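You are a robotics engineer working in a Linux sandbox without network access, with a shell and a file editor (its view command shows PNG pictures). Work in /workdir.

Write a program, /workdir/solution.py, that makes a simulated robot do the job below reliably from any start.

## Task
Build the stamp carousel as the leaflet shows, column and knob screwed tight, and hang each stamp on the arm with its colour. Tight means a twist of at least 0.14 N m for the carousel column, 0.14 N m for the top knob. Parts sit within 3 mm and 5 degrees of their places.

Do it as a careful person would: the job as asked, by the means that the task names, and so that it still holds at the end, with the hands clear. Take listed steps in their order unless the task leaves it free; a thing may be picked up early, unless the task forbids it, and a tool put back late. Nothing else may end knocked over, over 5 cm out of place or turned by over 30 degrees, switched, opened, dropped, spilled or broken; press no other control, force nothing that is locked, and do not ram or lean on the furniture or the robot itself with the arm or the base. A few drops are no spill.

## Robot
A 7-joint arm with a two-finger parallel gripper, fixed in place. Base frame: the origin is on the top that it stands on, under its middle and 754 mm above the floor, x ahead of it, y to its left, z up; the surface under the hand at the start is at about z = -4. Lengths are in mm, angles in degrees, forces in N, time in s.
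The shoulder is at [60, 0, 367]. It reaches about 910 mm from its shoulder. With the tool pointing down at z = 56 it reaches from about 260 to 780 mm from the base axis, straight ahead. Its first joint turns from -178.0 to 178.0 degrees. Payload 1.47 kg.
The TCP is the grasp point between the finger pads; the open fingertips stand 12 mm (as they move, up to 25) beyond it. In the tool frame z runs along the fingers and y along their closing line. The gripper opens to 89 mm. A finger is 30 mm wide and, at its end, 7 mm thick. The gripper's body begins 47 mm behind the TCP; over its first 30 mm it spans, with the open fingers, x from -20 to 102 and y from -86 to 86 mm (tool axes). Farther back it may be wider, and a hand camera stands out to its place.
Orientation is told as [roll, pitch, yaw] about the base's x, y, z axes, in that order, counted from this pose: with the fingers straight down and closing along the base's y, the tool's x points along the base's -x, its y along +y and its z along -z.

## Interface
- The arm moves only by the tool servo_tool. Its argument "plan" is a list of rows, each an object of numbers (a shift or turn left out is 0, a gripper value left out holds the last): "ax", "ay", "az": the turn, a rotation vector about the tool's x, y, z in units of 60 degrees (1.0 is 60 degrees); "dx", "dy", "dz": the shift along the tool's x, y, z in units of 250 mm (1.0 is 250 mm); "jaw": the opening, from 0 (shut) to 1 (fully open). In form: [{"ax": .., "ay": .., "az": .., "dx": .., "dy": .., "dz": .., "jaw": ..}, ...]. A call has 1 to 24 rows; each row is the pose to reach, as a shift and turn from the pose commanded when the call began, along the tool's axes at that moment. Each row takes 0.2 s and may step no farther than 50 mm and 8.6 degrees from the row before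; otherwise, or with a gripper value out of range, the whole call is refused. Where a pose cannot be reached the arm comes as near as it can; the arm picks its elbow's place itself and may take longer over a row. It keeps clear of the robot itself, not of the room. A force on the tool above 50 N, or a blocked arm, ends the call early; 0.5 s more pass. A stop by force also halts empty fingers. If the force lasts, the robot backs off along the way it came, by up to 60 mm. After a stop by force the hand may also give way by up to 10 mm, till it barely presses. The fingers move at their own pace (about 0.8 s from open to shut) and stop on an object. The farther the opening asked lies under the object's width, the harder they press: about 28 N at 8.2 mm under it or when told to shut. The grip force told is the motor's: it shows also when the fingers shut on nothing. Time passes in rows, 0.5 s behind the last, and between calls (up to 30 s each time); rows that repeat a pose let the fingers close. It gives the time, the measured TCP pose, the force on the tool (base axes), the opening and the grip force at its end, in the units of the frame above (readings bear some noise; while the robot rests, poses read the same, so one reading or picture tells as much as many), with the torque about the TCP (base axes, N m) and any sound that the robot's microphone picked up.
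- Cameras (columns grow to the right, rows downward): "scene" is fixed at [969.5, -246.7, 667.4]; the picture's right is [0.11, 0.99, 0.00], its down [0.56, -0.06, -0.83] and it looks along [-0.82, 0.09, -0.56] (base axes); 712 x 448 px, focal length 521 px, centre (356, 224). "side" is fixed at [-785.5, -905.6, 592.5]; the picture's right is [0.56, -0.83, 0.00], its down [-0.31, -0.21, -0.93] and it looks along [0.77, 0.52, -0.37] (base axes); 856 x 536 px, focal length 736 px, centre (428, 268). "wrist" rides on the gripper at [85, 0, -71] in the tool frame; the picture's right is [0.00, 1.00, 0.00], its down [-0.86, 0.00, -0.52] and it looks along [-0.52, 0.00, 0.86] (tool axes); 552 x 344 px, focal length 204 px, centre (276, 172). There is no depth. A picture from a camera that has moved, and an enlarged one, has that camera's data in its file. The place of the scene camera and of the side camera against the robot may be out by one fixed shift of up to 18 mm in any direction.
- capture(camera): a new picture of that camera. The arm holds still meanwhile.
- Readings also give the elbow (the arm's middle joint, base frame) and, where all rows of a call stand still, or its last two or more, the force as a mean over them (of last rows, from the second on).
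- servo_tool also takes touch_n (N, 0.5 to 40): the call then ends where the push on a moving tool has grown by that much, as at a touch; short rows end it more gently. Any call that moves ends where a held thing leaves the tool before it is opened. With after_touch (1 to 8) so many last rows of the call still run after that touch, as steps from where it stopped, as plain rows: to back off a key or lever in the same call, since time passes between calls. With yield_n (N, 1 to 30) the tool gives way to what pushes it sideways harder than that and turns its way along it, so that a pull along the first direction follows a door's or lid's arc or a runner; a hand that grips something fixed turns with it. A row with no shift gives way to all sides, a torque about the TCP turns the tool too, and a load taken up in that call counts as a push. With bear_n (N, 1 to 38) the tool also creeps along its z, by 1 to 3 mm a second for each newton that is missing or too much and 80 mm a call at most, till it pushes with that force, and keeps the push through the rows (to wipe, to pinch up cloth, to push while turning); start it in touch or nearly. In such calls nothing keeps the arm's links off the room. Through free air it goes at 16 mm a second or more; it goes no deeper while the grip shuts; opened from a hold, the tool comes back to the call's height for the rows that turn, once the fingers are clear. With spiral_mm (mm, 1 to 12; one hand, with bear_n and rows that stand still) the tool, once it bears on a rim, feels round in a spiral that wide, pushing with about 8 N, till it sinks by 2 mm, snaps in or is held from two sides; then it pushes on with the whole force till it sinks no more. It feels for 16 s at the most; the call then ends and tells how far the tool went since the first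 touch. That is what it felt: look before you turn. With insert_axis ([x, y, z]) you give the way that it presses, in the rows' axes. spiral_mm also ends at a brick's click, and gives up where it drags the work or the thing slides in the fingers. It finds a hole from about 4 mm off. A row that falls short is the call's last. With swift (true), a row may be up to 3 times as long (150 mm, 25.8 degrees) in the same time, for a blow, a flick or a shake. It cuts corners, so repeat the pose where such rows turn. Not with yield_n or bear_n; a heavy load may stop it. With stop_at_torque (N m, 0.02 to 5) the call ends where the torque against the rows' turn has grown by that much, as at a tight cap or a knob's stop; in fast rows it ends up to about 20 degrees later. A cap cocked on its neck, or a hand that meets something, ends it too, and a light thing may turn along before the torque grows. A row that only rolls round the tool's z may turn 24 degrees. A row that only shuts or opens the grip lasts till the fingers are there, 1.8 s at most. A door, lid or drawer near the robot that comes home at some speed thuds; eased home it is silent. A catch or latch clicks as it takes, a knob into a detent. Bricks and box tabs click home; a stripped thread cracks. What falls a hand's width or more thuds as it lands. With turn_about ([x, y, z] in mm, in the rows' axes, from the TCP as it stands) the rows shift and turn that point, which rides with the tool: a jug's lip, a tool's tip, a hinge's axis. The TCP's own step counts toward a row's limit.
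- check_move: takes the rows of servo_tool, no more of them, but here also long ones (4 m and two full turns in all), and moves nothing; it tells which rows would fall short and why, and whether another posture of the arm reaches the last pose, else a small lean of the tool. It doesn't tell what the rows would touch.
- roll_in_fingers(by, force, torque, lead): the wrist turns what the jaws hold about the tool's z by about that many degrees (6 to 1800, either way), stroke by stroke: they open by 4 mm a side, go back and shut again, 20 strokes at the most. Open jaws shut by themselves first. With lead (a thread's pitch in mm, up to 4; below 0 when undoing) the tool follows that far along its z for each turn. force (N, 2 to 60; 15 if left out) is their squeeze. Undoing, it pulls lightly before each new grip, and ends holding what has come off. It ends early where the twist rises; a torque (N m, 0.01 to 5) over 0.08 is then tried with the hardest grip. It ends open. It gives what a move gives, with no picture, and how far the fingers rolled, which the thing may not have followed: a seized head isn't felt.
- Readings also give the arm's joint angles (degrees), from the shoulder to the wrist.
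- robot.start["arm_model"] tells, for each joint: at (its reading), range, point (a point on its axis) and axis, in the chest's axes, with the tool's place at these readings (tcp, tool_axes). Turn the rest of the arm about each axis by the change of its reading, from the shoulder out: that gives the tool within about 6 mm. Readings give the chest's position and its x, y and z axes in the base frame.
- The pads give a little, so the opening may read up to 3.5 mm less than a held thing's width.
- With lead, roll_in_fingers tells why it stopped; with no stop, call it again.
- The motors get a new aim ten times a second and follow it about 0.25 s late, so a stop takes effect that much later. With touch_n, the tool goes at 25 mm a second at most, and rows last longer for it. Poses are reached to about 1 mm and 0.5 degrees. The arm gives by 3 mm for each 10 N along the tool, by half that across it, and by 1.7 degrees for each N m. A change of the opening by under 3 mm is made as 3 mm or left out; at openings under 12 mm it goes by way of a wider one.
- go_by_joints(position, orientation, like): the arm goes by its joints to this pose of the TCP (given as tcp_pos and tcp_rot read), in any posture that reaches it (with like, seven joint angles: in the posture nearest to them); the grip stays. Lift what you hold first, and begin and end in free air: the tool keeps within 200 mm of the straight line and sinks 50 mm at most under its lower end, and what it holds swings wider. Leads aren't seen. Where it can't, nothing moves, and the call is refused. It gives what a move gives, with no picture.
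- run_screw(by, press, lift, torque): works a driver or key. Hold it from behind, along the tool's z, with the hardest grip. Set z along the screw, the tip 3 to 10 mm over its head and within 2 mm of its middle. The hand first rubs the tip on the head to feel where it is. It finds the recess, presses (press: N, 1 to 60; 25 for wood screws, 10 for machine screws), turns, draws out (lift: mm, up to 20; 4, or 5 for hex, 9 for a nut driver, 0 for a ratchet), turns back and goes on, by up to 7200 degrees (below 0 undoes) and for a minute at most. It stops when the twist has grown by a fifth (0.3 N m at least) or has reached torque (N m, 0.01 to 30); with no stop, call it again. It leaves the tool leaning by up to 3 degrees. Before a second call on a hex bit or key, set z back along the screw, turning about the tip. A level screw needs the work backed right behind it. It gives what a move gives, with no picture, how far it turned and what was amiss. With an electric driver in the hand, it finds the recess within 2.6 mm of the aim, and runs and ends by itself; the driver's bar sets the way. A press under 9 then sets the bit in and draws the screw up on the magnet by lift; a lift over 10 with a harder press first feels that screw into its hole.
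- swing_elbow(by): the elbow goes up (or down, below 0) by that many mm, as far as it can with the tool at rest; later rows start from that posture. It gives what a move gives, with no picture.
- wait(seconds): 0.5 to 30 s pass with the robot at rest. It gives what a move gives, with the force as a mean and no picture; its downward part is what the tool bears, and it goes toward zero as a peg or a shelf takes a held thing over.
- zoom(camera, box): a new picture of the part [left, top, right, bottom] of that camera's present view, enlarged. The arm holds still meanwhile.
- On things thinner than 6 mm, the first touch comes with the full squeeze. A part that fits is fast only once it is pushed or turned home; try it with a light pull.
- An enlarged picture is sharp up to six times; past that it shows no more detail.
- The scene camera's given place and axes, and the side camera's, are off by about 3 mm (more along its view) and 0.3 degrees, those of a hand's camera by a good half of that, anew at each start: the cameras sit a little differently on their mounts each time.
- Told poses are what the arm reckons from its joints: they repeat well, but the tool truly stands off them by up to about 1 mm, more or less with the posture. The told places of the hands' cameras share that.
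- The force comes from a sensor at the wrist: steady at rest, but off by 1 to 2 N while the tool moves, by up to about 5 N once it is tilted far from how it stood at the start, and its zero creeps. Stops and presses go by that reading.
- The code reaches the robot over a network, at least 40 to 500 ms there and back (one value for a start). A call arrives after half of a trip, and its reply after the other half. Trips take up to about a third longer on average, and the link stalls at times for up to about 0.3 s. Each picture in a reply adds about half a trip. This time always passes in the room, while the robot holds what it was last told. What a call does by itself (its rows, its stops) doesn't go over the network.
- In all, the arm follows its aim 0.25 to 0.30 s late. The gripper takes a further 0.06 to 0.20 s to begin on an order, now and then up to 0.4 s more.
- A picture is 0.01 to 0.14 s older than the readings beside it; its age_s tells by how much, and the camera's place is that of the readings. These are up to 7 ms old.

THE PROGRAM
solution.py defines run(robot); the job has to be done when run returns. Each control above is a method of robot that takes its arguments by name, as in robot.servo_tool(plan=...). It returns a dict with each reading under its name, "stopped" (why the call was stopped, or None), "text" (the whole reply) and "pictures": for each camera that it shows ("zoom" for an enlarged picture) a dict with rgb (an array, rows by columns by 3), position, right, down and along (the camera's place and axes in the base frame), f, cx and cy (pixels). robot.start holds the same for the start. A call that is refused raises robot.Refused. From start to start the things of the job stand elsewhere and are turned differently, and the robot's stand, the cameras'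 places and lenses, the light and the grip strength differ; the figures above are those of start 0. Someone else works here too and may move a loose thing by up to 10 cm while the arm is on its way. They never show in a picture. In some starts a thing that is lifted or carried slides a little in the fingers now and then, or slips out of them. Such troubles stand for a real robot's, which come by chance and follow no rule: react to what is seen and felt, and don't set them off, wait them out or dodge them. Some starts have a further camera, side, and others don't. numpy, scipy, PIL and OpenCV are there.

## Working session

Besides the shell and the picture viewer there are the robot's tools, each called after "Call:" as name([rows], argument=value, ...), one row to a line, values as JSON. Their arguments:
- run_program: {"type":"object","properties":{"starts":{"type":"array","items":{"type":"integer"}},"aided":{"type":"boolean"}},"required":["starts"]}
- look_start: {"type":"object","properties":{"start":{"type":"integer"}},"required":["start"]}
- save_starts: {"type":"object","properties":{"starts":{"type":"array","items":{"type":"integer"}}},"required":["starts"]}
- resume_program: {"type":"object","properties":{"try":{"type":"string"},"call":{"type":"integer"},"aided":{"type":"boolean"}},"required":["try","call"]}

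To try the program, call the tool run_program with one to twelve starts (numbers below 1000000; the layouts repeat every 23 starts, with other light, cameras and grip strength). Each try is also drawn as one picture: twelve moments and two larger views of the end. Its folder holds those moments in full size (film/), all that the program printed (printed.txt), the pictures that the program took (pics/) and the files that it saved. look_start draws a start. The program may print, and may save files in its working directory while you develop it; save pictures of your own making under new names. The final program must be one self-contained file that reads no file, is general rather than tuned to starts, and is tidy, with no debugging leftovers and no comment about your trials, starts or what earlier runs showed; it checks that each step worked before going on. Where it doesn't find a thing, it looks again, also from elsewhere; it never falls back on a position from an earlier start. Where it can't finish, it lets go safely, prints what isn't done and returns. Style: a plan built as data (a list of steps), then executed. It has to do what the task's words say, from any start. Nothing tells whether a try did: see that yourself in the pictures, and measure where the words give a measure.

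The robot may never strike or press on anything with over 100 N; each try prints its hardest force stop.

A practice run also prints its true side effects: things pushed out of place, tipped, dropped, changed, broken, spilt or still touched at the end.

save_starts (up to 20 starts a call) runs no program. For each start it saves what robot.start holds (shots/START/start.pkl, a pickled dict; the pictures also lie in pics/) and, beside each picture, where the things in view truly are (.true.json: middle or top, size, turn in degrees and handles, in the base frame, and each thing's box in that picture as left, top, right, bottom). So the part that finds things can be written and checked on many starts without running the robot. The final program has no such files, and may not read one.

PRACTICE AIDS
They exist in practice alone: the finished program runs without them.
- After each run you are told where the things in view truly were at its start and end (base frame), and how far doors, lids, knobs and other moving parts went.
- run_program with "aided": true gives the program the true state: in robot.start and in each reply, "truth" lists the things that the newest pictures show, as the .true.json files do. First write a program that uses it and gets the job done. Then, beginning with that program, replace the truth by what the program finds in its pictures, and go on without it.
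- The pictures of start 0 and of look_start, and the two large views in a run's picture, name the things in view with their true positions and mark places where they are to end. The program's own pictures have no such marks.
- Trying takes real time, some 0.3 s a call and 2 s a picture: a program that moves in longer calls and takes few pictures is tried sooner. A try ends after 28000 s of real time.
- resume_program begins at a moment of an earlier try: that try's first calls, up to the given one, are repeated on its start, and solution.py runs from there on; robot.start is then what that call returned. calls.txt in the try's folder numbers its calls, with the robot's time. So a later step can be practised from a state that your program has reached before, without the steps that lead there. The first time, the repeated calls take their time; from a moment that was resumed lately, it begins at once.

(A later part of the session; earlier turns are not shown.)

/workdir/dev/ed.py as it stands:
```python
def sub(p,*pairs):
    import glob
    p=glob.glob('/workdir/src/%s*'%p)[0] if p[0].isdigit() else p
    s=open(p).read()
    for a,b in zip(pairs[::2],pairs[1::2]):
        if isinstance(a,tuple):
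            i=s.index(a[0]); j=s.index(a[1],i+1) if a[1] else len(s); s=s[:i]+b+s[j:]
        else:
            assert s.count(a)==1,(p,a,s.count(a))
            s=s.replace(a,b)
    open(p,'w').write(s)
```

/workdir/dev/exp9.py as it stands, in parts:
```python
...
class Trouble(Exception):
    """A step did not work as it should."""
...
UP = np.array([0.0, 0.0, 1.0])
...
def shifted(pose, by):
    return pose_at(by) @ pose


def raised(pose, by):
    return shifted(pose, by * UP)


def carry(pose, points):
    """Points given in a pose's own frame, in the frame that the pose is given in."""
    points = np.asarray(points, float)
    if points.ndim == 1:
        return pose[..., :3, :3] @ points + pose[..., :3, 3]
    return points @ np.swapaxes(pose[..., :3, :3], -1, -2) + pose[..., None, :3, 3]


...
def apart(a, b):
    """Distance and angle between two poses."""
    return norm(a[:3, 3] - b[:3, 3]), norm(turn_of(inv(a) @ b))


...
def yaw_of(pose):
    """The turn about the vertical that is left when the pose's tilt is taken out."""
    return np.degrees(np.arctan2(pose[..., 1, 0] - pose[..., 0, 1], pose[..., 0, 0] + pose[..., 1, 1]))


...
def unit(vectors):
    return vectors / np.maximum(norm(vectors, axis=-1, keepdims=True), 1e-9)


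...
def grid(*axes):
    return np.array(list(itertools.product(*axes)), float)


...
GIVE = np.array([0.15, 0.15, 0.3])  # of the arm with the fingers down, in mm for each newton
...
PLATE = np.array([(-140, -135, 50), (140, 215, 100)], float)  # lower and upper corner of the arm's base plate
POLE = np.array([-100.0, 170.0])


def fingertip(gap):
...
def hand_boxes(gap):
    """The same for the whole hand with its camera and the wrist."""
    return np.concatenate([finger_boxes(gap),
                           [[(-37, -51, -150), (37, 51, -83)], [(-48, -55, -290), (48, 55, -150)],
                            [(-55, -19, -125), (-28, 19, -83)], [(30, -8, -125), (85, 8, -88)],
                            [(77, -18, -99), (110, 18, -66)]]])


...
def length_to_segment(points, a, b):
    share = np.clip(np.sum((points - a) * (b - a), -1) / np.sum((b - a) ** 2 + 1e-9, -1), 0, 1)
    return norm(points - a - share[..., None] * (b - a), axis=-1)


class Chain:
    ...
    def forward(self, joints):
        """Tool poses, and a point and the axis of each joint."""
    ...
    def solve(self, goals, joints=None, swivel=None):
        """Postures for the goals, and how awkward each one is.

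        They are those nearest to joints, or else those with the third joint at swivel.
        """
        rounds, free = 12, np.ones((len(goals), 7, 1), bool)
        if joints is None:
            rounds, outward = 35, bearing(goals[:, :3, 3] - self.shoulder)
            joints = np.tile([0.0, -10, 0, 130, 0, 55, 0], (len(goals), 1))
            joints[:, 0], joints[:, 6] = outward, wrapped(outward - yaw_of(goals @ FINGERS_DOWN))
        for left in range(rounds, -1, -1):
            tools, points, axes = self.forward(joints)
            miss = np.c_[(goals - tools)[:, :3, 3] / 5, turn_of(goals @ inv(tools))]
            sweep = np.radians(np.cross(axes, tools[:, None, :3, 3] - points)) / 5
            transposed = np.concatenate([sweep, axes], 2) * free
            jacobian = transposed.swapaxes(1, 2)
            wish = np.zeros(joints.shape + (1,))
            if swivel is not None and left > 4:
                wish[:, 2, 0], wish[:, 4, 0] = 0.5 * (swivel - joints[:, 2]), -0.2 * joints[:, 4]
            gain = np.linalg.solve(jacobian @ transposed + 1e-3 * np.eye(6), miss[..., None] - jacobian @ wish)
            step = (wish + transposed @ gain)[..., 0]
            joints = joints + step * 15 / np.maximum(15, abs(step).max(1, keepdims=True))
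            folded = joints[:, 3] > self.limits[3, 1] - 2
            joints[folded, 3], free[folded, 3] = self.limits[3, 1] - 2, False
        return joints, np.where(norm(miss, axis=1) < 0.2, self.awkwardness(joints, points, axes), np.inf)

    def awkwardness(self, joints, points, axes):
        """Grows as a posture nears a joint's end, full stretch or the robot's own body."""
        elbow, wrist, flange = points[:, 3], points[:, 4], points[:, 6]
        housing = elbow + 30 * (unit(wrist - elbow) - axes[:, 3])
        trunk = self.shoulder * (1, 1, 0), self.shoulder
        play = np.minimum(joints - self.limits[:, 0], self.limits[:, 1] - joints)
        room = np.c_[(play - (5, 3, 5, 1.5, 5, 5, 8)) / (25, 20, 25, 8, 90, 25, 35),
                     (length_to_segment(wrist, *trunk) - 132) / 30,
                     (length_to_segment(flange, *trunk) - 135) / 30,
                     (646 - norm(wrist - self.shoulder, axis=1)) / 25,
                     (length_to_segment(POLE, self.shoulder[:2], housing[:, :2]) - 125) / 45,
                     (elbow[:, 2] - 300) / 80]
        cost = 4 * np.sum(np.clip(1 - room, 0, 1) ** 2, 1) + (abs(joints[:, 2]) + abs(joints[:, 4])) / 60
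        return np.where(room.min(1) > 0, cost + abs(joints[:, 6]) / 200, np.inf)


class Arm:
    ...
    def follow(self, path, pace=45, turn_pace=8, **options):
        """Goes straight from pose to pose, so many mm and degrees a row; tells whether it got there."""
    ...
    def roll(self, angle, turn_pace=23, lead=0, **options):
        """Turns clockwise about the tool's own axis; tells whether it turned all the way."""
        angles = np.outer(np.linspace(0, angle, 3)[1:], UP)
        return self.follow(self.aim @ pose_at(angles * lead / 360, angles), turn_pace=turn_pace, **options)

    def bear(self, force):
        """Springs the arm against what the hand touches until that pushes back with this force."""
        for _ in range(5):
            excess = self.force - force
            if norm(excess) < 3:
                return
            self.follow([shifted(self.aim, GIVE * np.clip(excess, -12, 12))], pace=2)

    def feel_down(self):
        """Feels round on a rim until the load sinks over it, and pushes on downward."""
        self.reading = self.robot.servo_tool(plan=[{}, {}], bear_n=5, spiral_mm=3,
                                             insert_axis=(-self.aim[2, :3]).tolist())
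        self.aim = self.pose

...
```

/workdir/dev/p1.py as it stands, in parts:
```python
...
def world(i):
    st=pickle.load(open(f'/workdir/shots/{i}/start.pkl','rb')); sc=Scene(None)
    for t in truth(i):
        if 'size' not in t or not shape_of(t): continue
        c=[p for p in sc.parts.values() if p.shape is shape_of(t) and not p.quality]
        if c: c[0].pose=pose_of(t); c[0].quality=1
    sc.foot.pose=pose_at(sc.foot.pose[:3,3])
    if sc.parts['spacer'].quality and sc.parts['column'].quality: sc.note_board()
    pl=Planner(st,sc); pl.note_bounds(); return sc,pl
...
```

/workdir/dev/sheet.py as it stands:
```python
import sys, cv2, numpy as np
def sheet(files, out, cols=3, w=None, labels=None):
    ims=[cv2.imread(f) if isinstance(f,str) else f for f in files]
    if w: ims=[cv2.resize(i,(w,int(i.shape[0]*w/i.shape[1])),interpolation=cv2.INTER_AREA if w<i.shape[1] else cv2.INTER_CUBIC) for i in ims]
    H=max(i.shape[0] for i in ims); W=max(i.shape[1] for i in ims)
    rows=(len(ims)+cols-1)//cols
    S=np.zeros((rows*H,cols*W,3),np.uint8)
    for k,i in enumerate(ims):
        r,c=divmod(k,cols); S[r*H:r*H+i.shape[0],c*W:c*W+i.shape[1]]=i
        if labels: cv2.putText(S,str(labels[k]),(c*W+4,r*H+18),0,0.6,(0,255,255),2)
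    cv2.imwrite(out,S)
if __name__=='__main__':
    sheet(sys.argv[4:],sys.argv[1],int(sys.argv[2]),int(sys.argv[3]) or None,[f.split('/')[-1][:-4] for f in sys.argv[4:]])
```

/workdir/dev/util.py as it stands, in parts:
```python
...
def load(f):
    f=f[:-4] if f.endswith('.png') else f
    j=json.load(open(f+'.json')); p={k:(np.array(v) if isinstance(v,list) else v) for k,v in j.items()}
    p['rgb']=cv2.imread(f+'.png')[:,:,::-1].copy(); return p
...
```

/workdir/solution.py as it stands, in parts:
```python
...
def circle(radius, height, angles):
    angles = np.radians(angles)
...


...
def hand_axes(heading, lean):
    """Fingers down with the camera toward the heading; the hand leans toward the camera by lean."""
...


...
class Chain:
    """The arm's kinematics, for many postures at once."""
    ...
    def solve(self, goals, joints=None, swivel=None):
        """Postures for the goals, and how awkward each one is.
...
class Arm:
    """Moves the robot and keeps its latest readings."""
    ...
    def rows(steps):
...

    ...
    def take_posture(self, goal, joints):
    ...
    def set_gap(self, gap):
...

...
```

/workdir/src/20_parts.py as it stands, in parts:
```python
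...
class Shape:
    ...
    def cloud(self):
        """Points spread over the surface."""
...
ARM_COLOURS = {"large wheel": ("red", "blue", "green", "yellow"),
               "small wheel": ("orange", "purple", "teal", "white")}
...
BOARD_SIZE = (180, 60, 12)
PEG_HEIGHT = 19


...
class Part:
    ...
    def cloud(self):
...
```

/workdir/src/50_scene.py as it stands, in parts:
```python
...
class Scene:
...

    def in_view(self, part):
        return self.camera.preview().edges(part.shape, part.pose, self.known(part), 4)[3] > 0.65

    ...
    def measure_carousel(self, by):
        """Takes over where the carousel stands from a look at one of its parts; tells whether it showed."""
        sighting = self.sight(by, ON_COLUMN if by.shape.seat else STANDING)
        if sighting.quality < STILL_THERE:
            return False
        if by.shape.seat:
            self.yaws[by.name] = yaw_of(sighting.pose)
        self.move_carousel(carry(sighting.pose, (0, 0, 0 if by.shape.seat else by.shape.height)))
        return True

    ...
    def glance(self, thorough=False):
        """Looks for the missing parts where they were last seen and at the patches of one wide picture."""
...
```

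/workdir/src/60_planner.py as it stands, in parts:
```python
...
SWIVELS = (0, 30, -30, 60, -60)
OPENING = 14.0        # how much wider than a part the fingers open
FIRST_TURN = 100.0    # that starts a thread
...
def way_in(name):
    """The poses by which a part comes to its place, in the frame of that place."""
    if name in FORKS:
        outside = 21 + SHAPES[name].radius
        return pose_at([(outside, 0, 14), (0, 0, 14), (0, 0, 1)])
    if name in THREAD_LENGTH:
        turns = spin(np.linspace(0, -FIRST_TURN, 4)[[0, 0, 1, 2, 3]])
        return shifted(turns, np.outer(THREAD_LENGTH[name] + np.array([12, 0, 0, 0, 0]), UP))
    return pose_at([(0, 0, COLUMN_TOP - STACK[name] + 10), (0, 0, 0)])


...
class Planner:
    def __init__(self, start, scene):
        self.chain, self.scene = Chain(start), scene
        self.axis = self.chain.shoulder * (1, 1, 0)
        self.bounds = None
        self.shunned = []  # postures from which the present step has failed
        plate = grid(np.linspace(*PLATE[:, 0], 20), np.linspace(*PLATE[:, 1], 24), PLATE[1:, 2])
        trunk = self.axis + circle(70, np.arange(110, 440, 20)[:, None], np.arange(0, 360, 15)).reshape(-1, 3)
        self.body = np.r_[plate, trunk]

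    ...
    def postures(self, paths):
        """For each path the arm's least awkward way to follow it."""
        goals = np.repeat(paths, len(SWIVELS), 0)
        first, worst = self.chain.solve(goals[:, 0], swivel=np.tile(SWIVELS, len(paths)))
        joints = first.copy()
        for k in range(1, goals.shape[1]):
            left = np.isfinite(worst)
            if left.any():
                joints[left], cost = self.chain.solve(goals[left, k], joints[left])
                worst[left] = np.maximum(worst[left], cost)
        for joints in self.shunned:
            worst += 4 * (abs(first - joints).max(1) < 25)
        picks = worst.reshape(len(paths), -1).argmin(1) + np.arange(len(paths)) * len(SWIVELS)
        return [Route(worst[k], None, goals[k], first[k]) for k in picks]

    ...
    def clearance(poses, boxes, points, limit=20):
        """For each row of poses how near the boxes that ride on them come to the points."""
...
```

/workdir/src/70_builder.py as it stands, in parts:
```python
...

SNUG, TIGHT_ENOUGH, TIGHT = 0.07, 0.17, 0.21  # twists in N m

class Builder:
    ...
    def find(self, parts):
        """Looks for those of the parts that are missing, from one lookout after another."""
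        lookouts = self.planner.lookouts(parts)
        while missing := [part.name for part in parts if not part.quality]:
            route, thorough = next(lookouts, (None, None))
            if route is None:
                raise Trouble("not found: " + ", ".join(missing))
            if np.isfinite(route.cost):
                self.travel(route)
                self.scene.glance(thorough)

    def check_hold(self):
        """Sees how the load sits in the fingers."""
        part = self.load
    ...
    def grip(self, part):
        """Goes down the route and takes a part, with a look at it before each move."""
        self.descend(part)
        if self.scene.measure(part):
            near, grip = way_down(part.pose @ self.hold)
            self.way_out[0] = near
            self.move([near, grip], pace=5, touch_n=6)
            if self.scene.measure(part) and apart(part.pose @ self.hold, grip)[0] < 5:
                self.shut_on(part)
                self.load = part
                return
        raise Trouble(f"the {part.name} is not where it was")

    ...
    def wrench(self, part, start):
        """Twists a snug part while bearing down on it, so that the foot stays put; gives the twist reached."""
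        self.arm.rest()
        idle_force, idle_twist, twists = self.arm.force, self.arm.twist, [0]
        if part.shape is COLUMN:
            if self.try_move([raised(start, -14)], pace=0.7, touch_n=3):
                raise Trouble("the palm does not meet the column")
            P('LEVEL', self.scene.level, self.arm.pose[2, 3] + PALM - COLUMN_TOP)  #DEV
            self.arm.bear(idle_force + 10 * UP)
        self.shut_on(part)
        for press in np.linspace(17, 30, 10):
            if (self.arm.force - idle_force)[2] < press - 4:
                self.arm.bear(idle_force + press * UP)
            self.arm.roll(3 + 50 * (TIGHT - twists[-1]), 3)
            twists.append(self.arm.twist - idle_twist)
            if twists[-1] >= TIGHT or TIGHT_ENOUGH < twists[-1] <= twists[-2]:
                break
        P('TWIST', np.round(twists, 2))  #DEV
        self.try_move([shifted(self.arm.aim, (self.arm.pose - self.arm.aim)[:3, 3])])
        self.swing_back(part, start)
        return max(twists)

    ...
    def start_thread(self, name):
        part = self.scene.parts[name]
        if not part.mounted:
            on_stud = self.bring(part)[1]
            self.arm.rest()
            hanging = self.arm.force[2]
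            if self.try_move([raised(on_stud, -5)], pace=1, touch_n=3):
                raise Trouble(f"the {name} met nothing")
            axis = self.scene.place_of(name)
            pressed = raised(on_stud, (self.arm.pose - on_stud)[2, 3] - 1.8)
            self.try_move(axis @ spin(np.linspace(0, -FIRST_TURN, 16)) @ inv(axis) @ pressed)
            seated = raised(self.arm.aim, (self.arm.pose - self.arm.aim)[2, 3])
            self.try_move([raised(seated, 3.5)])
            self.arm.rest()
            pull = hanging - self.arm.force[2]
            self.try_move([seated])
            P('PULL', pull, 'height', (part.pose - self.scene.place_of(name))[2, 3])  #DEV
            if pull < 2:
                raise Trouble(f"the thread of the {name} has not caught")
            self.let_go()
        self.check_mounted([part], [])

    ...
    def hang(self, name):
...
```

```bash
cd /workdir; ./tb 021_start10 5 22 1 130 | grep -v "^#"; echo; ./tb 021_start22 14 12 1 130; grep -E "HUNG|LAG" runs/021_start22/log.txt runs/021_start11/log.txt runs/021_start10/log.txt -h | cut -c6-
```

```text
fit #178 Lstamp q 1.00 [408.5 -475.5 -12.1] tilt 0.1 yaw 0.0 E [0.5 -0.5 -3.6] tt 0
fit #180 Lstamp q 0.00 [408.5 -475.5 -12.1] tilt 0.1 yaw 0.0 E [68.5 15.5 -3.6] tt 0
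TROUBLE the yellow stamp is not where it was
STEP hang yellow stamp
route yellow stamp cost 21.5 lean 35 [-21. 1. -30. 119. -26. 30. -137.]
fit #187 Lstamp q 0.00 [408.5 -475.5 -12.1] tilt 0.1 yaw 0.0 E [68.5 15.5 -3.6] tt 0
TROUBLE the yellow stamp is not where it was
STEP hang yellow stamp
route yellow stamp cost 21.5 lean -30 [-53. 1. -0. 117. -6. 32. 12.]
fit #191 Lstamp q 0.00 [408.5 -475.5 -12.1] tilt 0.1 yaw 0.0 E [68.5 15.5 -3.6] tt 0
fit #192 Sstamp q 0.82 [284.9 -389.8 -8.6] tilt 0.1 yaw 3.4 E [1.9 -0.8 -0.1] tt 0
fit #193 Sstamp q 0.86 [385.9 -305.9 -9.6] tilt 0.1 yaw 0.0 E [0.9 -0.9 -1.1] tt 0
examine Lstamp [408. -476. -9.]
fit #195 Lstamp q 0.07 [376.2 -478.5 -9. ] tilt 0.0 yaw -0.0 E [36.2 12.5 -0.5] tt 0
fit #195 Sstamp q 0.04 [376.2 -478.5 -9.1] tilt 0.0 yaw -0.0 E [36.2 12.5 -0.6] tt 0
examine Lstamp [336. -490. -9.]
fit #196 Lstamp q 0.92 [340.3 -491. -13.4] tilt 0.2 yaw 0.0 E [0.4 0. -4.9] tt 0

fit #270 Lstamp q 0.70 [298.4 -81.2 44.8] tilt 0.4 yaw -51.7 E [-0.7 -1. 1.3] tt 3
HUNG green stamp [2.98 -0.8 1.85] [128.2 126.5]
#271 [420.8,-119.6,385.4] F [0.2,0.1,-0.1] gap 36.8 [-21,-19,2,126,0,72,62] 
#272 [420.6,-119.6,385.1] F [0.36,0.09,-0.13] gap 88.8 [-21,-19,2,127,0,72,62] 
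#273 go_by t 462.7 [420.8,-121.7,384.8] F [0.5,0.3,0.0] gap 88.8 [-17,-19,-1,127,-1,72,4] 
#275 [420.7,-121.6,384.8] F [0.46,0.17,-0.05] gap 36.8 [-17,-19,-1,127,-1,72,4] 
#276 [297.2,-79.2,183.7] F [0.3,-0.1,-0.1] gap 36.8 [-17,-30,-2,171,-2,40,5] 
fit #277 Lstamp q 0.54 [299.7 -80.8 45. ] tilt 0.9 yaw -52.0 E [0.7 -0.3 1.5] tt 3
#278 [299.6,-78.7,123.5] F [0.3,0.0,-0.2] gap 36.8 [-17,-13,-1,173,-2,21,6] {'touch_n': 6} 
fit #279 Lstamp q 0.65 [299. -81. 42.8] tilt 1.4 yaw -52.2 E [0.1 -0.2 -0.7] tt 3
#280 [299.8,-79.0,123.7] F [0.31,-0.07,0.13] gap 22.4 [-17,-13,-1,173,-2,20,6] 
#281 [299.6,-76.9,124.6] F [1.5,-2.3,1.6] gap 22.4 [-17,-14,-1,173,-3,20,6] {'touch_n': 4} 
#282 [297.5,-75.9,123.3] F [0.79,-0.54,0.44] gap 36.4 [-17,-14,0,174,-3,20,7] 
#283 [297.8,-76.0,188.3] F [0.3,0.1,-0.7] gap 36.4 [-16,-32,-1,171,-2,40,6] 
TROUBLE the green stamp was off its seat
STEP hang green stamp
fit #284 large wheel q 0.91 [257.8 -28.4 86. ] tilt 2.1 yaw 129.5 E [-0.8 -0.3 -2. ] tt 3 ty 129.0
fit #285 Lstamp q 0.79 [300.3 -79.2 43.7] tilt 0.7 yaw -50.5 E [0.4 0.2 0.2] tt 2
HUNG green stamp [2.27 0.52 0.78] [129.5 126.5]
STATE 6 call 285
STEP hang blue stamp
route blue stamp cost 7.3 lean 30 [-45. -17. -3. 127. 28. 81. 65.]
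#286 [421.6,-121.7,385.3] F [0.4,0.2,-0.2] gap 36.4 [-18,-19,-1,126,-1,72,4] 
#287 [421.4,-121.3,385.2] F [0.52,0.09,-0.1] gap 88.4 [-18,-19,-1,126,-1,72,4] 
#288 go_by t 491.0 [376.7,-184.1,386.7] F [0.4,0.1,0.1] gap 88.4 [-43,-17,-5,127,28,80,66] 
#290 [376.8,-183.9,386.6] F [0.49,0.17,0.08] gap 37.2 [-43,-17,-5,127,28,80,66] 
#291 [347.3,-154.0,131.0] F [0.4,0.1,0.3] gap 37.2 [-38,4,-4,151,47,42,37] 
HUNG yellow stamp [ 1.47  0.27 -1.48] [129.3 126.5]
HUNG green stamp [ 2.98 -0.8   1.85] [128.2 126.5]
HUNG green stamp [2.27 0.52 0.78] [129.5 126.5]
HUNG blue stamp [1.89 0.3  0.66] [130.4 126.5]
HUNG red stamp [ 2.85  0.57 -0.03] [129.  126.5]
HUNG red stamp [-0.02  0.23  0.07] [130.5 126.5]
HUNG white stamp [ 0.26 -0.07 -1.99] [130.5 123.6]
HUNG teal stamp [ 0.17  0.49 -1.04] [130.5 122.7]
HUNG purple stamp [-0.72  0.05  0.87] [130.5 122.5]
HUNG orange stamp [-0.96 -0.54  1.46] [130.5 123.7]
LAG 3.3743757364584326
LAG 2.4593999614220365
HUNG yellow stamp [-0.83 -0.55 -4.26] [-9.8 -9.5]
HUNG green stamp [-0.16  0.93 -1.23] [-11.   -9.5]
HUNG blue stamp [0.1  0.14 0.22] [-11.1  -9.5]
HUNG red stamp [-0.09  0.51 -0.45] [-11.2  -9.5]
HUNG white stamp [-0.05  0.15 -2.38] [-11.2 -34.9]
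HUNG teal stamp [ 0.28  0.28 -1.19] [-11.2 -35.3]
HUNG purple stamp [-0.9   0.33 -1.57] [-11.2 -36.1]
HUNG orange stamp [-0.6  -0.36 -0.81] [-11.2 -35.9]
LAG 23.758127166586092
LAG 8.200705179423181
LAG -3.350230515485123
LAG 2.03909795862711
HUNG yellow stamp [ 2.13  0.71 -1.24] [-52.9 307.8]
HUNG green stamp [ 0.14  0.36 -2.  ] [-54.3 307.8]
HUNG blue stamp [-0.76  0.82 -0.87] [-54.6 307.8]
HUNG red stamp [ 0.31 -0.14 -0.3 ] [-54.9 307.8]
HUNG white stamp [-0.32  0.23 -0.76] [-54.9 -56.2]
HUNG teal stamp [ 0.06  0.24 -0.78] [-54.9 -55.8]
HUNG purple stamp [-0.97  0.45 -1.19] [-54.9 -56.1]
HUNG orange stamp [-0.58 -0.23 -0.4 ] [-54.9 -55.8]
LAG -3.8983407213974033
LAG -2.295737329615946
```

```bash
cd /workdir; ls runs/021_start22 | grep -v "^s[0-9]"; ls runs/021_start22/pics | tail -4; ./lg 021_start22 "STEP hang green" 60 120 | tail -42 | head -24;  ./tb 021_start11 32 3 1 125
```

```text
calls.txt
err.pkl
film
film.png
fits.pkl
log.txt
pics
printed.txt
solution.py
733_zoom.json
733_zoom.png
734_zoom.json
734_zoom.png
fit #245 Lstamp q 0.92 [259.6 -517.9 -14.9] tilt 0.2 yaw 0.1 E [-0.3 0.1 -7.4] tt 0
fit #246 Sstamp q 0.81 [140.5 -322.9 -10.1] tilt 0.0 yaw 1.0 E [-0.5 -0.9 -2.6] tt 0
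fit #247 Sstamp q 0.79 [143.4 -456.9 -13.6] tilt 0.0 yaw -0.2 E [-1.6 -0.9 -6.1] tt 0
fit #248 Sstamp q 1.00 [328.9 -467.5 -8.7] tilt 0.1 yaw 0.0 E [0.9 0.5 -1.2] tt 0
#250 [247.2,-495.8,385.1] F [0.31,0.1,-0.08] Tz -0.01 gap 37.6 [-68,10,-2,95,0,75,-85] 
#251 [254.4,-514.8,130.2] F [-0.2,0.0,0.0] Tz -0.01 gap 37.6 [-67,31,-2,109,2,40,-85] 
fit #252 Lstamp q 0.79 [259.7 -517.1 -11.5] tilt 0.1 yaw 0.0 E [-0.3 1. -4. ] tt 0
#253 [259.4,-517.5,66.5] F [0.4,0.2,0.2] Tz -0.01 gap 37.6 [-67,40,-2,107,2,33,-85] {'touch_n': 6} 
fit #254 Lstamp q 0.83 [260.1 -516.6 -9.7] tilt 0.0 yaw 0.1 E [0. 1.4 -2.2] tt 0
#255 [259.4,-517.5,66.8] F [0.37,0.19,0.25] Tz -0.01 gap 22.8 [-67,40,-2,107,2,33,-86] 
#256 [259.2,-517.2,127.2] F [0.5,0.1,-0.2] Tz -0.01 gap 22.8 [-67,32,-2,108,2,40,-85] 
#257 [247.0,-495.1,384.8] F [0.4,0.0,-0.8] Tz -0.01 gap 22.8 [-65,10,-4,95,1,75,-85] 
#258 go_by t 442.5 [411.1,-146.0,385.4] F [0.4,-0.2,-0.3] Tz -0.01 gap 22.8 [-22,-19,0,127,0,72,58] 
fit #259 Lstamp q 0.84 [348.2 -147.5 -12. ] tilt 0.2 yaw 0.0 E [-2.7 0.5 -4.5] tt 0
fit #260 Sstamp q 0.88 [122.5 -206. -10.4] tilt 0.1 yaw 0.0 E [-3.4 -1.9 -2.9] tt 0
#262 [322.7,-109.9,134.9] F [0.5,0.1,-0.1] Tz 0.0 gap 22.8 [-23,-10,0,166,-1,24,59] 
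fit #263 Lstamp q 0.79 [323.2 -110.9 58.4] tilt 0.4 yaw -50.9 E [-1.1 0.1 -2.1] tt 1
HOLD green stamp [1.04 -0.16 -2.72] turn [0.74 -0.12 -0.04] q 0.79 E [-1.1 0.1 -2.1] tt 1
#264 [323.2,-108.7,132.4] F [0.4,0.1,-0.1] Tz -0.01 gap 22.8 [-23,-9,1,166,-1,24,60] 
#265 [298.8,-78.8,131.8] F [0.5,0.0,-0.3] Tz -0.01 gap 22.8 [-20,-16,3,172,1,24,62] {'touch_n': 4} 
#266 [299.2,-78.7,119.8] F [0.4,0.1,-0.1] Tz -0.01 gap 22.8 [-21,-12,3,172,1,20,63] {'touch_n': 3} 
#267 [299.1,-78.7,119.8] F [0.33,0.1,-0.01] Tz -0.01 gap 36.4 [-21,-12,3,172,1,20,63] 
#268 [298.8,-77.8,184.8] F [0.4,0.1,-0.2] Tz -0.02 gap 36.8 [-20,-30,3,170,2,40,62] 
fit #269 large wheel q 0.86 [257.6 -28.1 86.3] tilt 2.4 yaw 128.2 E [-1. -0. -1.7] tt 2 ty 128.0
#454 [202.9,-202.3,228.9] F [0.6,2.3,19.6] gap 28.2 [-98,-54,46,165,40,64,-106] 
#455 [203.0,-202.3,228.8] F [-0.4,1.9,18.3] gap 28.2 [-101,-55,48,165,42,66,-96] 
#456 [202.9,-202.3,228.7] F [-0.1,2.2,18.2] gap 28.2 [-102,-57,50,165,44,67,-85] 
#457 [202.9,-202.0,228.7] F [-0.7,0.2,19.8] gap 28.2 [-102,-57,50,165,44,67,-85] 
#458 [202.8,-202.3,228.5] F [-0.1,2.2,22.0] gap 28.2 [-102,-57,50,165,44,67,-85] 
#459 [202.7,-202.3,227.8] F [0.8,3.1,22.3] gap 28.2 [-104,-59,52,165,46,68,-75] 
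#460 [202.7,-202.1,227.6] F [1.0,2.0,19.9] gap 28.2 [-106,-61,53,165,48,70,-64] 
#461 [202.9,-202.2,226.2] F [1.1,2.5,21.3] gap 28.2 [-106,-61,53,165,48,70,-64] 
#462 [203.2,-202.0,224.9] F [-0.4,1.1,22.7] gap 28.2 [-106,-61,54,165,48,70,-64] 
#463 [202.8,-201.8,224.2] F [1.5,1.4,22.6] gap 27.5 [-106,-61,54,165,48,69,-64] 
#464 [203.2,-202.0,223.1] F [-0.3,0.6,22.8] gap 27.5 [-106,-61,54,165,49,69,-64] 
#465 [203.0,-202.0,222.7] F [1.7,1.0,23.0] gap 27.5 [-106,-60,54,165,49,69,-64] 
#466 [202.8,-202.5,221.3] F [1.8,1.6,19.8] gap 27.5 [-108,-62,56,165,51,71,-53] 
#467 [203.0,-201.9,220.4] F [0.5,-0.8,22.8] gap 27.5 [-108,-62,56,165,51,71,-53] 
#468 [203.2,-202.4,218.2] F [0.4,1.8,22.7] gap 27.5 [-108,-62,56,165,51,70,-53] 
#469 [203.1,-202.2,217.5] F [0.0,0.5,22.9] gap 27.5 [-108,-62,56,165,51,70,-53] 
#470 [203.2,-202.5,216.7] F [1.1,1.3,22.9] gap 27.5 [-108,-61,56,165,51,70,-53] 
#471 [202.9,-202.2,214.5] F [1.5,1.3,22.7] gap 27.5 [-108,-61,57,165,52,69,-53] 
#472 [202.9,-201.9,213.9] F [1.2,-2.0,19.3] gap 27.5 [-109,-63,58,165,53,71,-42] 
#473 [202.8,-202.2,212.2] F [1.9,1.4,22.4] gap 27.2 [-109,-64,59,166,54,71,-42] 
#474 [203.3,-202.1,209.7] F [-0.6,0.1,22.6] gap 27.2 [-109,-63,59,166,55,70,-42] 
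#475 [202.9,-202.3,208.6] F [1.0,0.9,22.4] gap 27.2 [-109,-63,60,166,55,70,-43] 
#476 [203.0,-202.5,208.2] F [0.5,2.7,27.3] gap 27.2 [-109,-63,60,166,55,70,-43] 
#477 [202.8,-202.5,208.1] F [1.1,3.0,28.7] gap 27.2 [-111,-65,61,165,56,72,-30] 
#478 [202.7,-202.5,208.1] F [1.9,3.3,28.7] gap 27.2 [-112,-67,62,165,58,74,-20] 
TWIST [0. 0.02 0.03 0.03 0.03 0.03 0.01 0.03 0. 0.04 0.04]
#479 [202.7,-202.5,208.2] F [1.5,1.7,0.6] gap 27.2 [-112,-66,62,165,57,74,-20] 
#480 [202.9,-202.6,208.2] F [0.83,1.06,0.14] gap 41.9 [-113,-66,62,164,57,74,-19] 
#481 [202.5,-202.2,208.2] F [0.8,0.8,0.2] gap 41.9 [-95,-47,46,167,39,57,-130] 
#482 [203.1,-202.1,229.5] F [1.2,0.6,-0.2] gap 41.9 [-95,-50,43,165,36,62,-129] 
#483 [203.4,-202.1,294.4] F [0.9,0.7,0.3] gap 41.9 [-96,-56,36,158,30,75,-128] 
fit #484 small wheel q 0.88 [203.1 -202.1 177.9] tilt 0.6 yaw -34.9 E [0.1 -0.2 -1.1] tt 0 ty -35.0
TROUBLE the knob takes a twist of only 0.04 N m
STEP tighten knob
route knob cost 5.3 lean -0 [-113. -29. 51. 132. 24. 69. -90.]
#485 [279.2,-310.7,335.1] F [0.7,0.9,0.2] gap 41.9 [-112,-28,50,132,23,69,-120] 
```

```bash
cd /workdir; grep -h TWIST runs/02[01]*/log.txt | cut -c12- | tr -s ' ' | paste -sd' '; ./lg 021_start11 "STEP tighten knob" 200 150 | grep -v fit | sed -n '8,12p;28,42p'; echo; ./lg 021_start11 "TROUBLE" 200 150 | grep -B12 TWIST
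```

```text
[0. 0.22] [0. 0.09 0.14 0.17 0.22] [0. 0.18 0.2 0.24] [0. 0.2 0.24] [0. 0.2 0.2] [0. 0.2 0.22] [0. 0.22] [0. 0.24] [0. 0.2 0.23] [0. 0.23] [0. 0.21] [0. 0.24] [0. 0.02 0.03 0.03 0.03 0.03 0.01 0.03 0. 0.04 0.04] [0. 0.16 0.19 0.18] [0. 0.09 0.32] [0. 0.19 0.22] [0. 0.2 0.22] [0. 0.18 0.22] [0. 0.18 0.22] [0. 0.19 0.12 0.19 0.24] [0. 0.2 0.24] [0. 0.16 0.22] [0. 0.22] [0. 0.15 0.24] [0. 0.22]
#395 [201.8,-201.9,289.0] F [1.1,0.5,-0.1] Tz 0.01 gap 41.9 [-94,-54,34,159,28,73,-126] 
#397 [204.3,-201.9,229.2] F [1.3,0.8,0.1] Tz 0.01 gap 41.9 [-92,-48,40,166,34,60,-126] {'touch_n': 8} 
#398 [203.9,-201.8,229.3] F [0.46,1.55,0.38] Tz -0.01 gap 28.2 [-92,-48,40,166,34,60,-126] 
#399 [202.8,-202.8,228.6] F [-2.8,-0.6,1.2] Tz 0.03 gap 28.2 [-119,-77,61,162,58,86,27] {'stop_at_torque': 0.07} 
#400 [202.7,-202.9,228.5] F [0.82,0.45,0.16] Tz 0.01 gap 41.6 [-119,-77,61,162,58,86,27] 
#416 [203.3,-202.3,229.0] F [0.6,0.6,-0.2] Tz 0.0 gap 41.9 [-93,-50,41,166,35,61,-128] 
#417 [203.1,-202.3,229.0] F [0.7,0.6,-0.2] Tz 0.0 gap 41.9 [-93,-50,41,166,35,61,-127] 
#418 [203.0,-202.2,229.0] F [0.5,1.01,0.26] Tz 0.0 gap 27.2 [-93,-50,41,166,35,61,-127] 
#419 [202.9,-202.2,228.5] F [0.9,0.6,0.1] Tz 0.02 gap 27.2 [-119,-78,61,162,59,87,27] {'stop_at_torque': 0.07} 
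#420 [202.9,-202.1,228.5] F [1.03,0.69,0.08] Tz 0.01 gap 42.2 [-119,-78,61,162,59,86,27] 
#421 [203.2,-202.3,228.5] F [0.9,0.4,0.0] Tz -0.01 gap 42.2 [-93,-50,42,166,35,60,-128] 
#422 [202.8,-202.3,229.3] F [0.7,0.8,0.3] Tz -0.01 gap 42.2 [-94,-50,41,166,35,61,-128] 
#423 [202.9,-202.2,229.3] F [0.62,0.86,0.23] Tz 0.01 gap 27.5 [-94,-50,41,166,35,61,-128] 
#424 [203.0,-202.0,228.9] F [0.8,0.9,0.2] Tz 0.0 gap 27.5 [-120,-78,61,162,59,87,26] {'stop_at_torque': 0.07} 
#425 [203.0,-202.1,228.8] F [0.83,0.89,0.01] Tz -0.01 gap 41.6 [-120,-78,61,162,59,87,26] 
#426 [203.0,-202.1,228.8] F [1.0,0.8,0.1] Tz 0.01 gap 41.6 [-94,-49,42,165,35,61,-128] 
#427 [202.9,-202.1,228.7] F [0.7,0.8,0.1] Tz 0.0 gap 41.6 [-94,-50,42,166,35,61,-128] 
#428 [202.9,-202.1,228.7] F [0.79,0.73,0.14] Tz 0.0 gap 28.2 [-94,-50,42,166,35,61,-128] 
#429 [203.1,-202.1,228.2] F [0.9,0.7,0.0] Tz 0.01 gap 28.2 [-120,-78,61,162,59,87,26] {'stop_at_torque': 0.07} 
#430 [203.2,-202.1,228.3] F [0.85,0.93,0.08] Tz -0.01 gap 41.6 [-120,-78,61,162,59,87,26] 

#508 [203.2,-201.7,229.9] F [1.0,0.9,0.1] Tz 0.01 gap 41.9 [-96,-51,44,165,38,62,-100] 
#509 wait t 1012.8 [203.2,-201.8,229.9] F [1.02,0.72,0.21] Tz 0.01 gap 41.9 [-96,-51,44,165,38,62,-100] 
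#510 [203.2,-201.9,229.9] F [1.11,0.24,0.31] Tz 0.01 gap 27.5 [-96,-51,44,165,38,62,-100] 
#511 [203.5,-202.4,229.7] F [-2.0,4.0,11.0] Tz 0.0 gap 27.5 [-96,-51,44,165,37,62,-100] 
#512 [203.5,-202.4,229.7] F [-1.7,4.5,15.4] Tz -0.02 gap 27.5 [-96,-51,44,165,37,62,-100] 
#513 [203.5,-202.0,229.7] F [-1.5,1.1,13.8] Tz -0.09 gap 27.5 [-96,-51,44,165,37,62,-99] 
#514 [203.5,-202.3,229.6] F [-1.4,3.4,16.6] Tz -0.09 gap 27.5 [-96,-51,44,165,38,62,-99] 
#515 [203.4,-202.3,229.6] F [-1.1,3.3,16.3] Tz -0.09 gap 27.5 [-96,-51,44,165,37,62,-99] 
#516 [203.3,-202.1,228.8] F [0.9,1.9,15.0] Tz 0.17 gap 27.2 [-98,-53,46,165,40,63,-88] 
#517 [203.5,-202.2,228.6] F [-0.8,1.5,13.7] Tz 0.2 gap 27.2 [-98,-54,46,165,40,64,-84] 
#518 [203.5,-202.2,228.6] F [-0.4,2.0,18.2] Tz 0.1 gap 27.2 [-98,-54,46,165,40,64,-84] 
#519 [203.5,-202.1,228.4] F [-0.9,1.2,18.7] Tz 0.19 gap 27.2 [-100,-54,48,165,42,65,-80] 
TWIST [0. 0.16 0.19 0.18]
```

```bash
cd /workdir/dev && python - <<'E'
from ed import sub
sub('30','''self.awkwardness(joints, points, axes), np.inf)''','''self.awkwardness(joints), np.inf)''',
('''    def awkwardness(''','''        cost = 4 *'''),'''    def awkwardness(self, joints):
        """Grows as a posture nears a joint's end, full stretch or the robot's own body."""
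        tools, points, axes = self.forward(joints)
        elbow, wrist, flange = points[:, 3], points[:, 4], points[:, 6]
        elbow_housing = elbow + 30 * (unit(wrist - elbow) - axes[:, 3])
        housing = self.shoulder, self.shoulder + 90 * axes[:, 1]
        play = np.minimum(joints - self.limits[:, 0], self.limits[:, 1] - joints)
        room = np.c_[(play - (5, 3, 5, 0, 5, 5, 8)) / (25, 20, 25, 8, 90, 25, 35),
                     (length_to_segment(wrist, *housing) - 132) / 30,
                     (length_to_segment(flange, *housing) - 135) / 30,
                     (length_to_segment(carry(tools, CAMERA_BOX.mean(0)), *housing) - 90) / 40,
                     (646 - norm(wrist - self.shoulder, axis=1)) / 25,
                     (length_to_segment(POLE, self.shoulder[:2], elbow_housing[:, :2]) - 112) / 50,
                     (elbow[:, 2] - 280) / 100]
''',
'''POLE = np.array([-100.0, 170.0])
''','''POLE = np.array([-100.0, 170.0])
CAMERA_BOX = np.array([(77, -18, -99), (110, 18, -66)])
''',
'''[(30, -8, -125), (85, 8, -88)],
                            [(77, -18, -99), (110, 18, -66)]]])''','''[(30, -8, -125), (85, 8, -88)], CAMERA_BOX]])''',
('''    def bear(''','''    def feel_down'''),'''    def bear(self, force):
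        """Springs the arm against what the hand touches until that pushes back with this force, or yields."""
        start = self.pose
        for _ in range(5):
            excess = self.force - force
            if norm(excess) < 3 or apart(start, self.pose)[0] > 2:
                return
            self.follow([shifted(self.aim, GIVE * np.clip(excess, -12, 12))], pace=2)

''')
sub('20','''PEG_HEIGHT = 19
''','''PEG_HEIGHT = 19
''')
sub('50','''        if by.shape.seat:
            self.yaws[by.name] = yaw_of(sighting.pose)
''','''        for wheel in ARM_COLOURS if by.shape.seat else ():
            if wheel == by.name or not self.parts[wheel].mounted:
                self.yaws[wheel] = yaw_of(sighting.pose)
''',
'''    def in_view(self, part):''','''    def settle(self, part):
        """Lifts a part that was taken to rest on the desk onto the board, if it lies over that."""
        if norm((self.board - part.middle)[:, :2], axis=1).min(initial=np.inf) < 6:
            part.pose = raised(part.pose, max(0, self.board[0, 2] - part.cloud[:, 2].min()))

    def in_view(self, part):''')
sub('60',('''        plate = grid(''','''        trunk ='''),'''        low, high = PLATE + [[-BODY_MARGIN], [BODY_MARGIN]]
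        plate = grid(np.linspace(low[0], high[0], 22), np.linspace(low[1], high[1], 26), high[2:])
''',
'''OPENING = 14.0 ''','''BODY_MARGIN = 16.0    # that the robot keeps from its own plate
OPENING = 14.0 ''',
'''(0, 0, 14), (0, 0, 1)])''','''(0, 0, 14), (0, 0, 0)])''',
'''            worst += 4 * (abs(first - joints).max(1) < 25)
''','''            alike = abs(first - joints) < (20, 20, 20, 20, 30, 30, 40)
            worst += 2 * alike[:, :6].all(1) + 2 * alike.all(1)
''')
sub('70','''                self.scene.glance(thorough)
''','''                self.scene.glance(thorough)
        for part in parts:
            self.scene.settle(part)
''',
'''        raise Trouble(f"the {part.name} is not where it was")''','''        if not part.mounted:
            part.quality = 0
        raise Trouble(f"the {part.name} is not where it was")''',
'''0.07, 0.17, 0.21''','''0.07, 0.16, 0.21''',
('''        for press in np.linspace(17''','''        P('TWIST\''''),'''        gripped = self.arm.pose
        for press in np.linspace(15, 30, 10):
            if (self.arm.force - idle_force)[2] < press - 4 and apart(gripped, self.arm.pose)[0] < 2.5:
                self.arm.bear(idle_force + press * UP)
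            self.arm.roll(3 + 50 * (TIGHT - twists[-1]), 3)
            twists.append(self.arm.twist - idle_twist)
            loose = len(twists) > 3 and max(twists) < SNUG
            if loose or twists[-1] >= TIGHT or TIGHT_ENOUGH + 0.01 < twists[-1] <= twists[-2]:
                break
''',
'''abs(lag) > 2.5''','''abs(lag) > 3.5''',
'''            raise Trouble("the wheels were''','''            self.hang(stamp.name)
            raise Trouble("the wheels were''')
E
sed -i 's/sc.note_board()$/sc.note_board(); [sc.settle(p) for p in sc.known()]/' p1.py
export OMP_NUM_THREADS=1; (timeout 570 python p1.py 2 16 17 7 > o1.txt 2>&1 &  timeout 570 python p1.py 10 22 18 0 > o2.txt 2>&1; wait); cat o1.txt o2.txt
```

```text
2 r231 az-25 yaw 65 44s col 1/0 T2 lar 13/30 yel 8/35 gre 5/0 blu 5/10 red 6/10 spa 6/0 sma 3/0 kno XX T4 whi 5/0 tea 3/0 pur 4/0 ora 3/0 77s
16 r205 az-32 yaw 45 53s col 2/0 T5 lar 18/30 yel 4/0 gre XX blu 7/20 red 3/0 spa 6/10 sma 3/0 kno 6/0 Tinf whi 3/0 tea 5/10 pur 7/10 ora 3/0 86s
17 r277 az-54 yaw 45 12s col 2/0 T2 lar 5/30 yel 5/0 gre 6/0 blu 3/0 red 5/0 spa 4/0 sma 3/0 kno 7/0 T5 whi 5/0 tea 3/0 pur 3/0 ora 4/0 38s
7 r250 az-18 yaw 65 38s col 1/0 T1 lar 18/30 yel 2/0 gre 6/0 blu 8/35 red 3/0 spa 5/0 sma 2/0 kno 4/0 T4 whi 3/0 tea 3/0 pur 10/10 ora 2/0 69s
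10 r182 az-7 yaw 45 72s col 2/10 T6 lar 17/30 yel XX gre 12/35 blu 4/0 red 5/10 spa 4/10 sma 3/10 kno 4/0 T5 whi 6/10 tea 7/20 pur 3/0 ora 17/45 116s
22 r201 az-8 yaw 45 48s col 2/0 T5 lar 5/30 yel 9/10 gre 5/0 blu XX red XX spa 5/10 sma 3/0 kno 6/0 T4 whi 4/0 tea 4/0 pur 5/10 ora 6/10 84s
18 r218 az-23 yaw 65 47s col 1/0 T2 lar 12/30 yel 4/0 gre 5/10 blu 7/35 red 3/0 spa 5/0 sma 3/0 kno 14/35 T4 whi 4/0 tea 6/0 pur 4/10 ora 2/0 77s
0 r230 az-45 yaw 65 42s col 2/0 T2 lar 5/30 yel 7/10 gre 8/35 blu 4/0 red 3/0 spa 4/0 sma 3/0 kno 5/0 T6 whi 4/0 tea 6/10 pur 5/0 ora 4/0 73s
```

```bash
cd /workdir && cat src/10* src/20* src/30* | grep -v '#DEV' > solution.py && cat >> solution.py <<'E'
import pickle
def run(robot):
    arm=Arm(robot); ch=Chain(robot.start); out=[]; rng=np.random.default_rng(0)
    arm.follow([raised(arm.pose,200)])
    def at(az,r,z): return shifted(hand_axes(az,0),np.array([60,0,0])+circle(r,z,az))
    for az,pts in ((-85,[(60,-135),(110,-135)]),(-50,[(140,-135)]),(-25,[(140,-90)]),(45,[(140,150)]),(70,[(140,215)]),(90,[(20,215),(90,215)])):
        g=at(az,400,460); j,c=ch.solve(g[None],swivel=np.array([-10]))
        arm.take_posture(g,j[0])
        n={-85:(0,-1),-50:(.7,-.7),-25:(1,0),45:(1,0),70:(.7,.7),90:(0,1)}[az]; n=np.array([*n,0.])
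        S=[(np.array([*pts[k%len(pts)],rng.choice([25,70,115])],float),az+rng.uniform(-160,160),rng.choice([0,0,20,-20])) for k in range(50)]
        for gap in (89,37):
            arm.set_gap(gap)
            for p,h,l in S[:50 if gap==37 else 12]:
                end=shifted(hand_axes(h,l),p-10*n); a=shifted(end,200*n)
                path=np.array([raised(a,250),a,end])
                t=robot.check_move(plan=arm.rows(inv(arm.aim)@path))['text']
                out.append((az,gap,end,n,h,l,t))
        pickle.dump(out,open('body.pkl','wb'))
E
cp solution.py dev/exp10.py
```

```text
(no output)
```

Call:
run_program(starts=[2], aided=true)

```text
start 2: the program ran to its end; ended at 56 s after 391 calls; force stops 0; side effects: none; picture: runs/023_start2/film.png
truly, at the start (base frame, mm): carousel foot middle [269.0, -98.0, 12.0], turned -85.0 degrees; spacer tube middle [168.0, 275.0, 46.0], turned -83.0 degrees; round stamp middle [210.0, -593.0, 31.0], turned 99.0 degrees; round stamp middle [169.0, -210.0, 31.0], turned -121.0 degrees; round stamp middle [82.0, -272.0, 31.0], turned -162.0 degrees; round stamp middle [267.0, -599.0, 31.0], turned -163.0 degrees; large wheel middle [216.0, 121.0, 9.0], turned -73.0 degrees; round stamp middle [237.0, -340.0, 31.0], turned -100.0 degrees; round stamp middle [386.0, -164.0, 31.0], turned -99.0 degrees; round stamp middle [309.0, -417.0, 31.0], turned 173.0 degrees; round stamp middle [319.0, -477.0, 31.0], turned 119.0 degrees; small wheel middle [351.0, -279.0, 9.0], turned -179.0 degrees; carousel column middle [108.0, 267.0, 110.0], turned -83.0 degrees; top knob middle [57.0, 285.0, 8.0], turned -37.0 degrees; neighbouring cable flap middle [583.0, -308.0, 37.0], turned to 90.8 degrees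 (shut 0.0, open 105.0); leaflet middle [479.0, 163.0, 130.0], turned -85.0 degrees
truly, at the end (base frame, mm): carousel foot middle [269.0, -98.0, 12.0], turned -85.0 degrees; spacer tube middle [168.0, 275.0, 46.0], turned -83.0 degrees; round stamp middle [210.0, -593.0, 31.0], turned 99.0 degrees; round stamp middle [169.0, -210.0, 31.0], turned -121.0 degrees; round stamp middle [82.0, -272.0, 31.0], turned -162.0 degrees; round stamp middle [267.0, -599.0, 31.0], turned -163.0 degrees; large wheel middle [216.0, 121.0, 9.0], turned -73.0 degrees; round stamp middle [237.0, -340.0, 31.0], turned -100.0 degrees; round stamp middle [386.0, -164.0, 31.0], turned -99.0 degrees; round stamp middle [309.0, -417.0, 31.0], turned 173.0 degrees; round stamp middle [319.0, -477.0, 31.0], turned 119.0 degrees; small wheel middle [351.0, -279.0, 9.0], turned -179.0 degrees; carousel column middle [108.0, 267.0, 110.0], turned -83.0 degrees; top knob middle [57.0, 285.0, 8.0], turned -37.0 degrees
truly, parts that move: neighbouring cable flap turns from 0 (shut) to 105 (open) degrees: 90.8 at the start, 90.8 to 90.8 on the way, 90.8 at the end
```

```bash
cd /workdir/dev && cat > k4.py <<'E'
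from v import *
import re
D=pickle.load(open('/workdir/runs/023_start2/body.pkl','rb'))
pl=grid(np.linspace(*PLATE[:,0],57),np.linspace(*PLATE[:,1],71),[50,75,100]); B=[]
for az,gap,end,n,h,l,t in D:
    m=re.search(r"row (\d): the arm would meet the robot's body; short by ([\d.]+) mm",t)
    if m and m[1]=='3':
        p=shifted(end,unit(n)*float(m[2])); B.append((az,gap,p,h,l))
def cl(p,gap): 
    c=[Planner.clearance(p[None,None],b[None],pl,80)[0] for b in hand_boxes(gap)]; return min(c),np.argmin(c)
if __name__=='__main__':
  print(len(D),len(B))
  for az in (-85,-50,-25,45,70,90):
    for gap in (89,37):
        print(az,gap,' '.join('%.0f/%d'%c for c in sorted(cl(b[2],gap) for b in B if b[:2]==(az,gap))))
E
python k4.py
```

```text
372 330
-85 89 0/0 0/0 0/4 0/5 0/6 0/11 0/13 0/13 0/8 1/8 12/1
-85 37 0/0 0/0 0/0 0/0 0/0 0/0 0/0 0/2 0/2 0/3 0/3 0/3 0/4 0/4 0/6 0/6 0/6 0/6 0/7 0/7 0/7 0/7 0/7 0/7 0/7 0/7 0/7 0/7 0/8 0/8 0/11 0/13 0/13 0/8 5/8 29/5 29/5 30/5 31/5 32/5 34/2 36/0 39/13 43/6
-50 89 0/3 0/4 0/11 0/13 1/4 1/2 1/0 25/0 33/4
-50 37 0/0 0/0 0/0 0/3 0/3 0/3 0/3 0/3 0/4 0/4 0/4 0/6 0/6 0/6 0/7 0/7 0/7 0/8 0/8 0/9 0/11 0/13 0/13 0/0 0/4 0/0 1/0 1/4 1/8 3/8 5/8 6/6 7/4 8/5 8/5 9/4 15/0 21/4 21/4 29/2
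-25 89 1/7 1/3 1/3 1/4 2/6 4/3 47/2
-25 37 0/2 0/3 0/3 0/3 0/3 0/3 0/6 0/7 0/7 0/7 0/7 0/7 0/8 0/8 0/9 0/9 0/11 0/13 0/13 0/13 0/3 1/9 1/4 1/8 1/7 2/7 9/5 10/7 11/3 16/3 17/3 27/8 44/6 52/3 53/3 59/7 80/0
45 89 0/0 0/2 0/2 0/13 0/6 0/3 1/6 1/4 2/6 3/4 12/4 15/4
45 37 0/2 0/2 0/2 0/2 0/3 0/3 0/3 0/3 0/3 0/3 0/3 0/3 0/6 0/7 0/7 0/7 0/7 0/7 0/7 0/7 0/7 0/7 0/7 0/7 0/8 0/13 0/13 0/7 1/4 1/3 1/1 1/4 1/4 1/4 2/3 2/0 2/8 2/4 3/4 3/4 4/0 8/11 9/1 11/5 13/5 14/5 22/4 39/13
70 89 0/0 0/3 0/6 1/4 1/0 2/4 3/4 3/0 3/4 3/8
70 37 0/0 0/0 0/0 0/0 0/0 0/1 0/2 0/3 0/3 0/3 0/4 0/4 0/4 0/4 0/4 0/4 0/5 0/5 0/6 0/6 0/6 0/6 0/6 0/6 0/6 0/7 0/7 0/7 0/8 0/8 0/9 0/11 0/13 0/4 0/1 0/0 0/4 0/0 1/4 1/1 1/0 1/4 1/0 1/0 1/0 1/4 1/8 2/4 3/8 4/8
90 89 0/4 0/6 0/13 0/13 0/13 0/2 1/3 1/3 3/4 3/4 3/4 3/4
90 37 0/2 0/2 0/2 0/3 0/3 0/3 0/3 0/3 0/3 0/3 0/3 0/3 0/7 0/7 0/7 0/7 0/7 0/7 0/8 0/8 0/9 0/13 0/13 0/13 1/2 1/3 1/3 1/0 1/3 1/0 1/4 2/3 2/4 2/1 2/1 2/1 2/3 2/7 2/5 2/5 2/5 3/3 3/0 3/1 3/7 3/11 3/3 3/7 27/6 28/6
```

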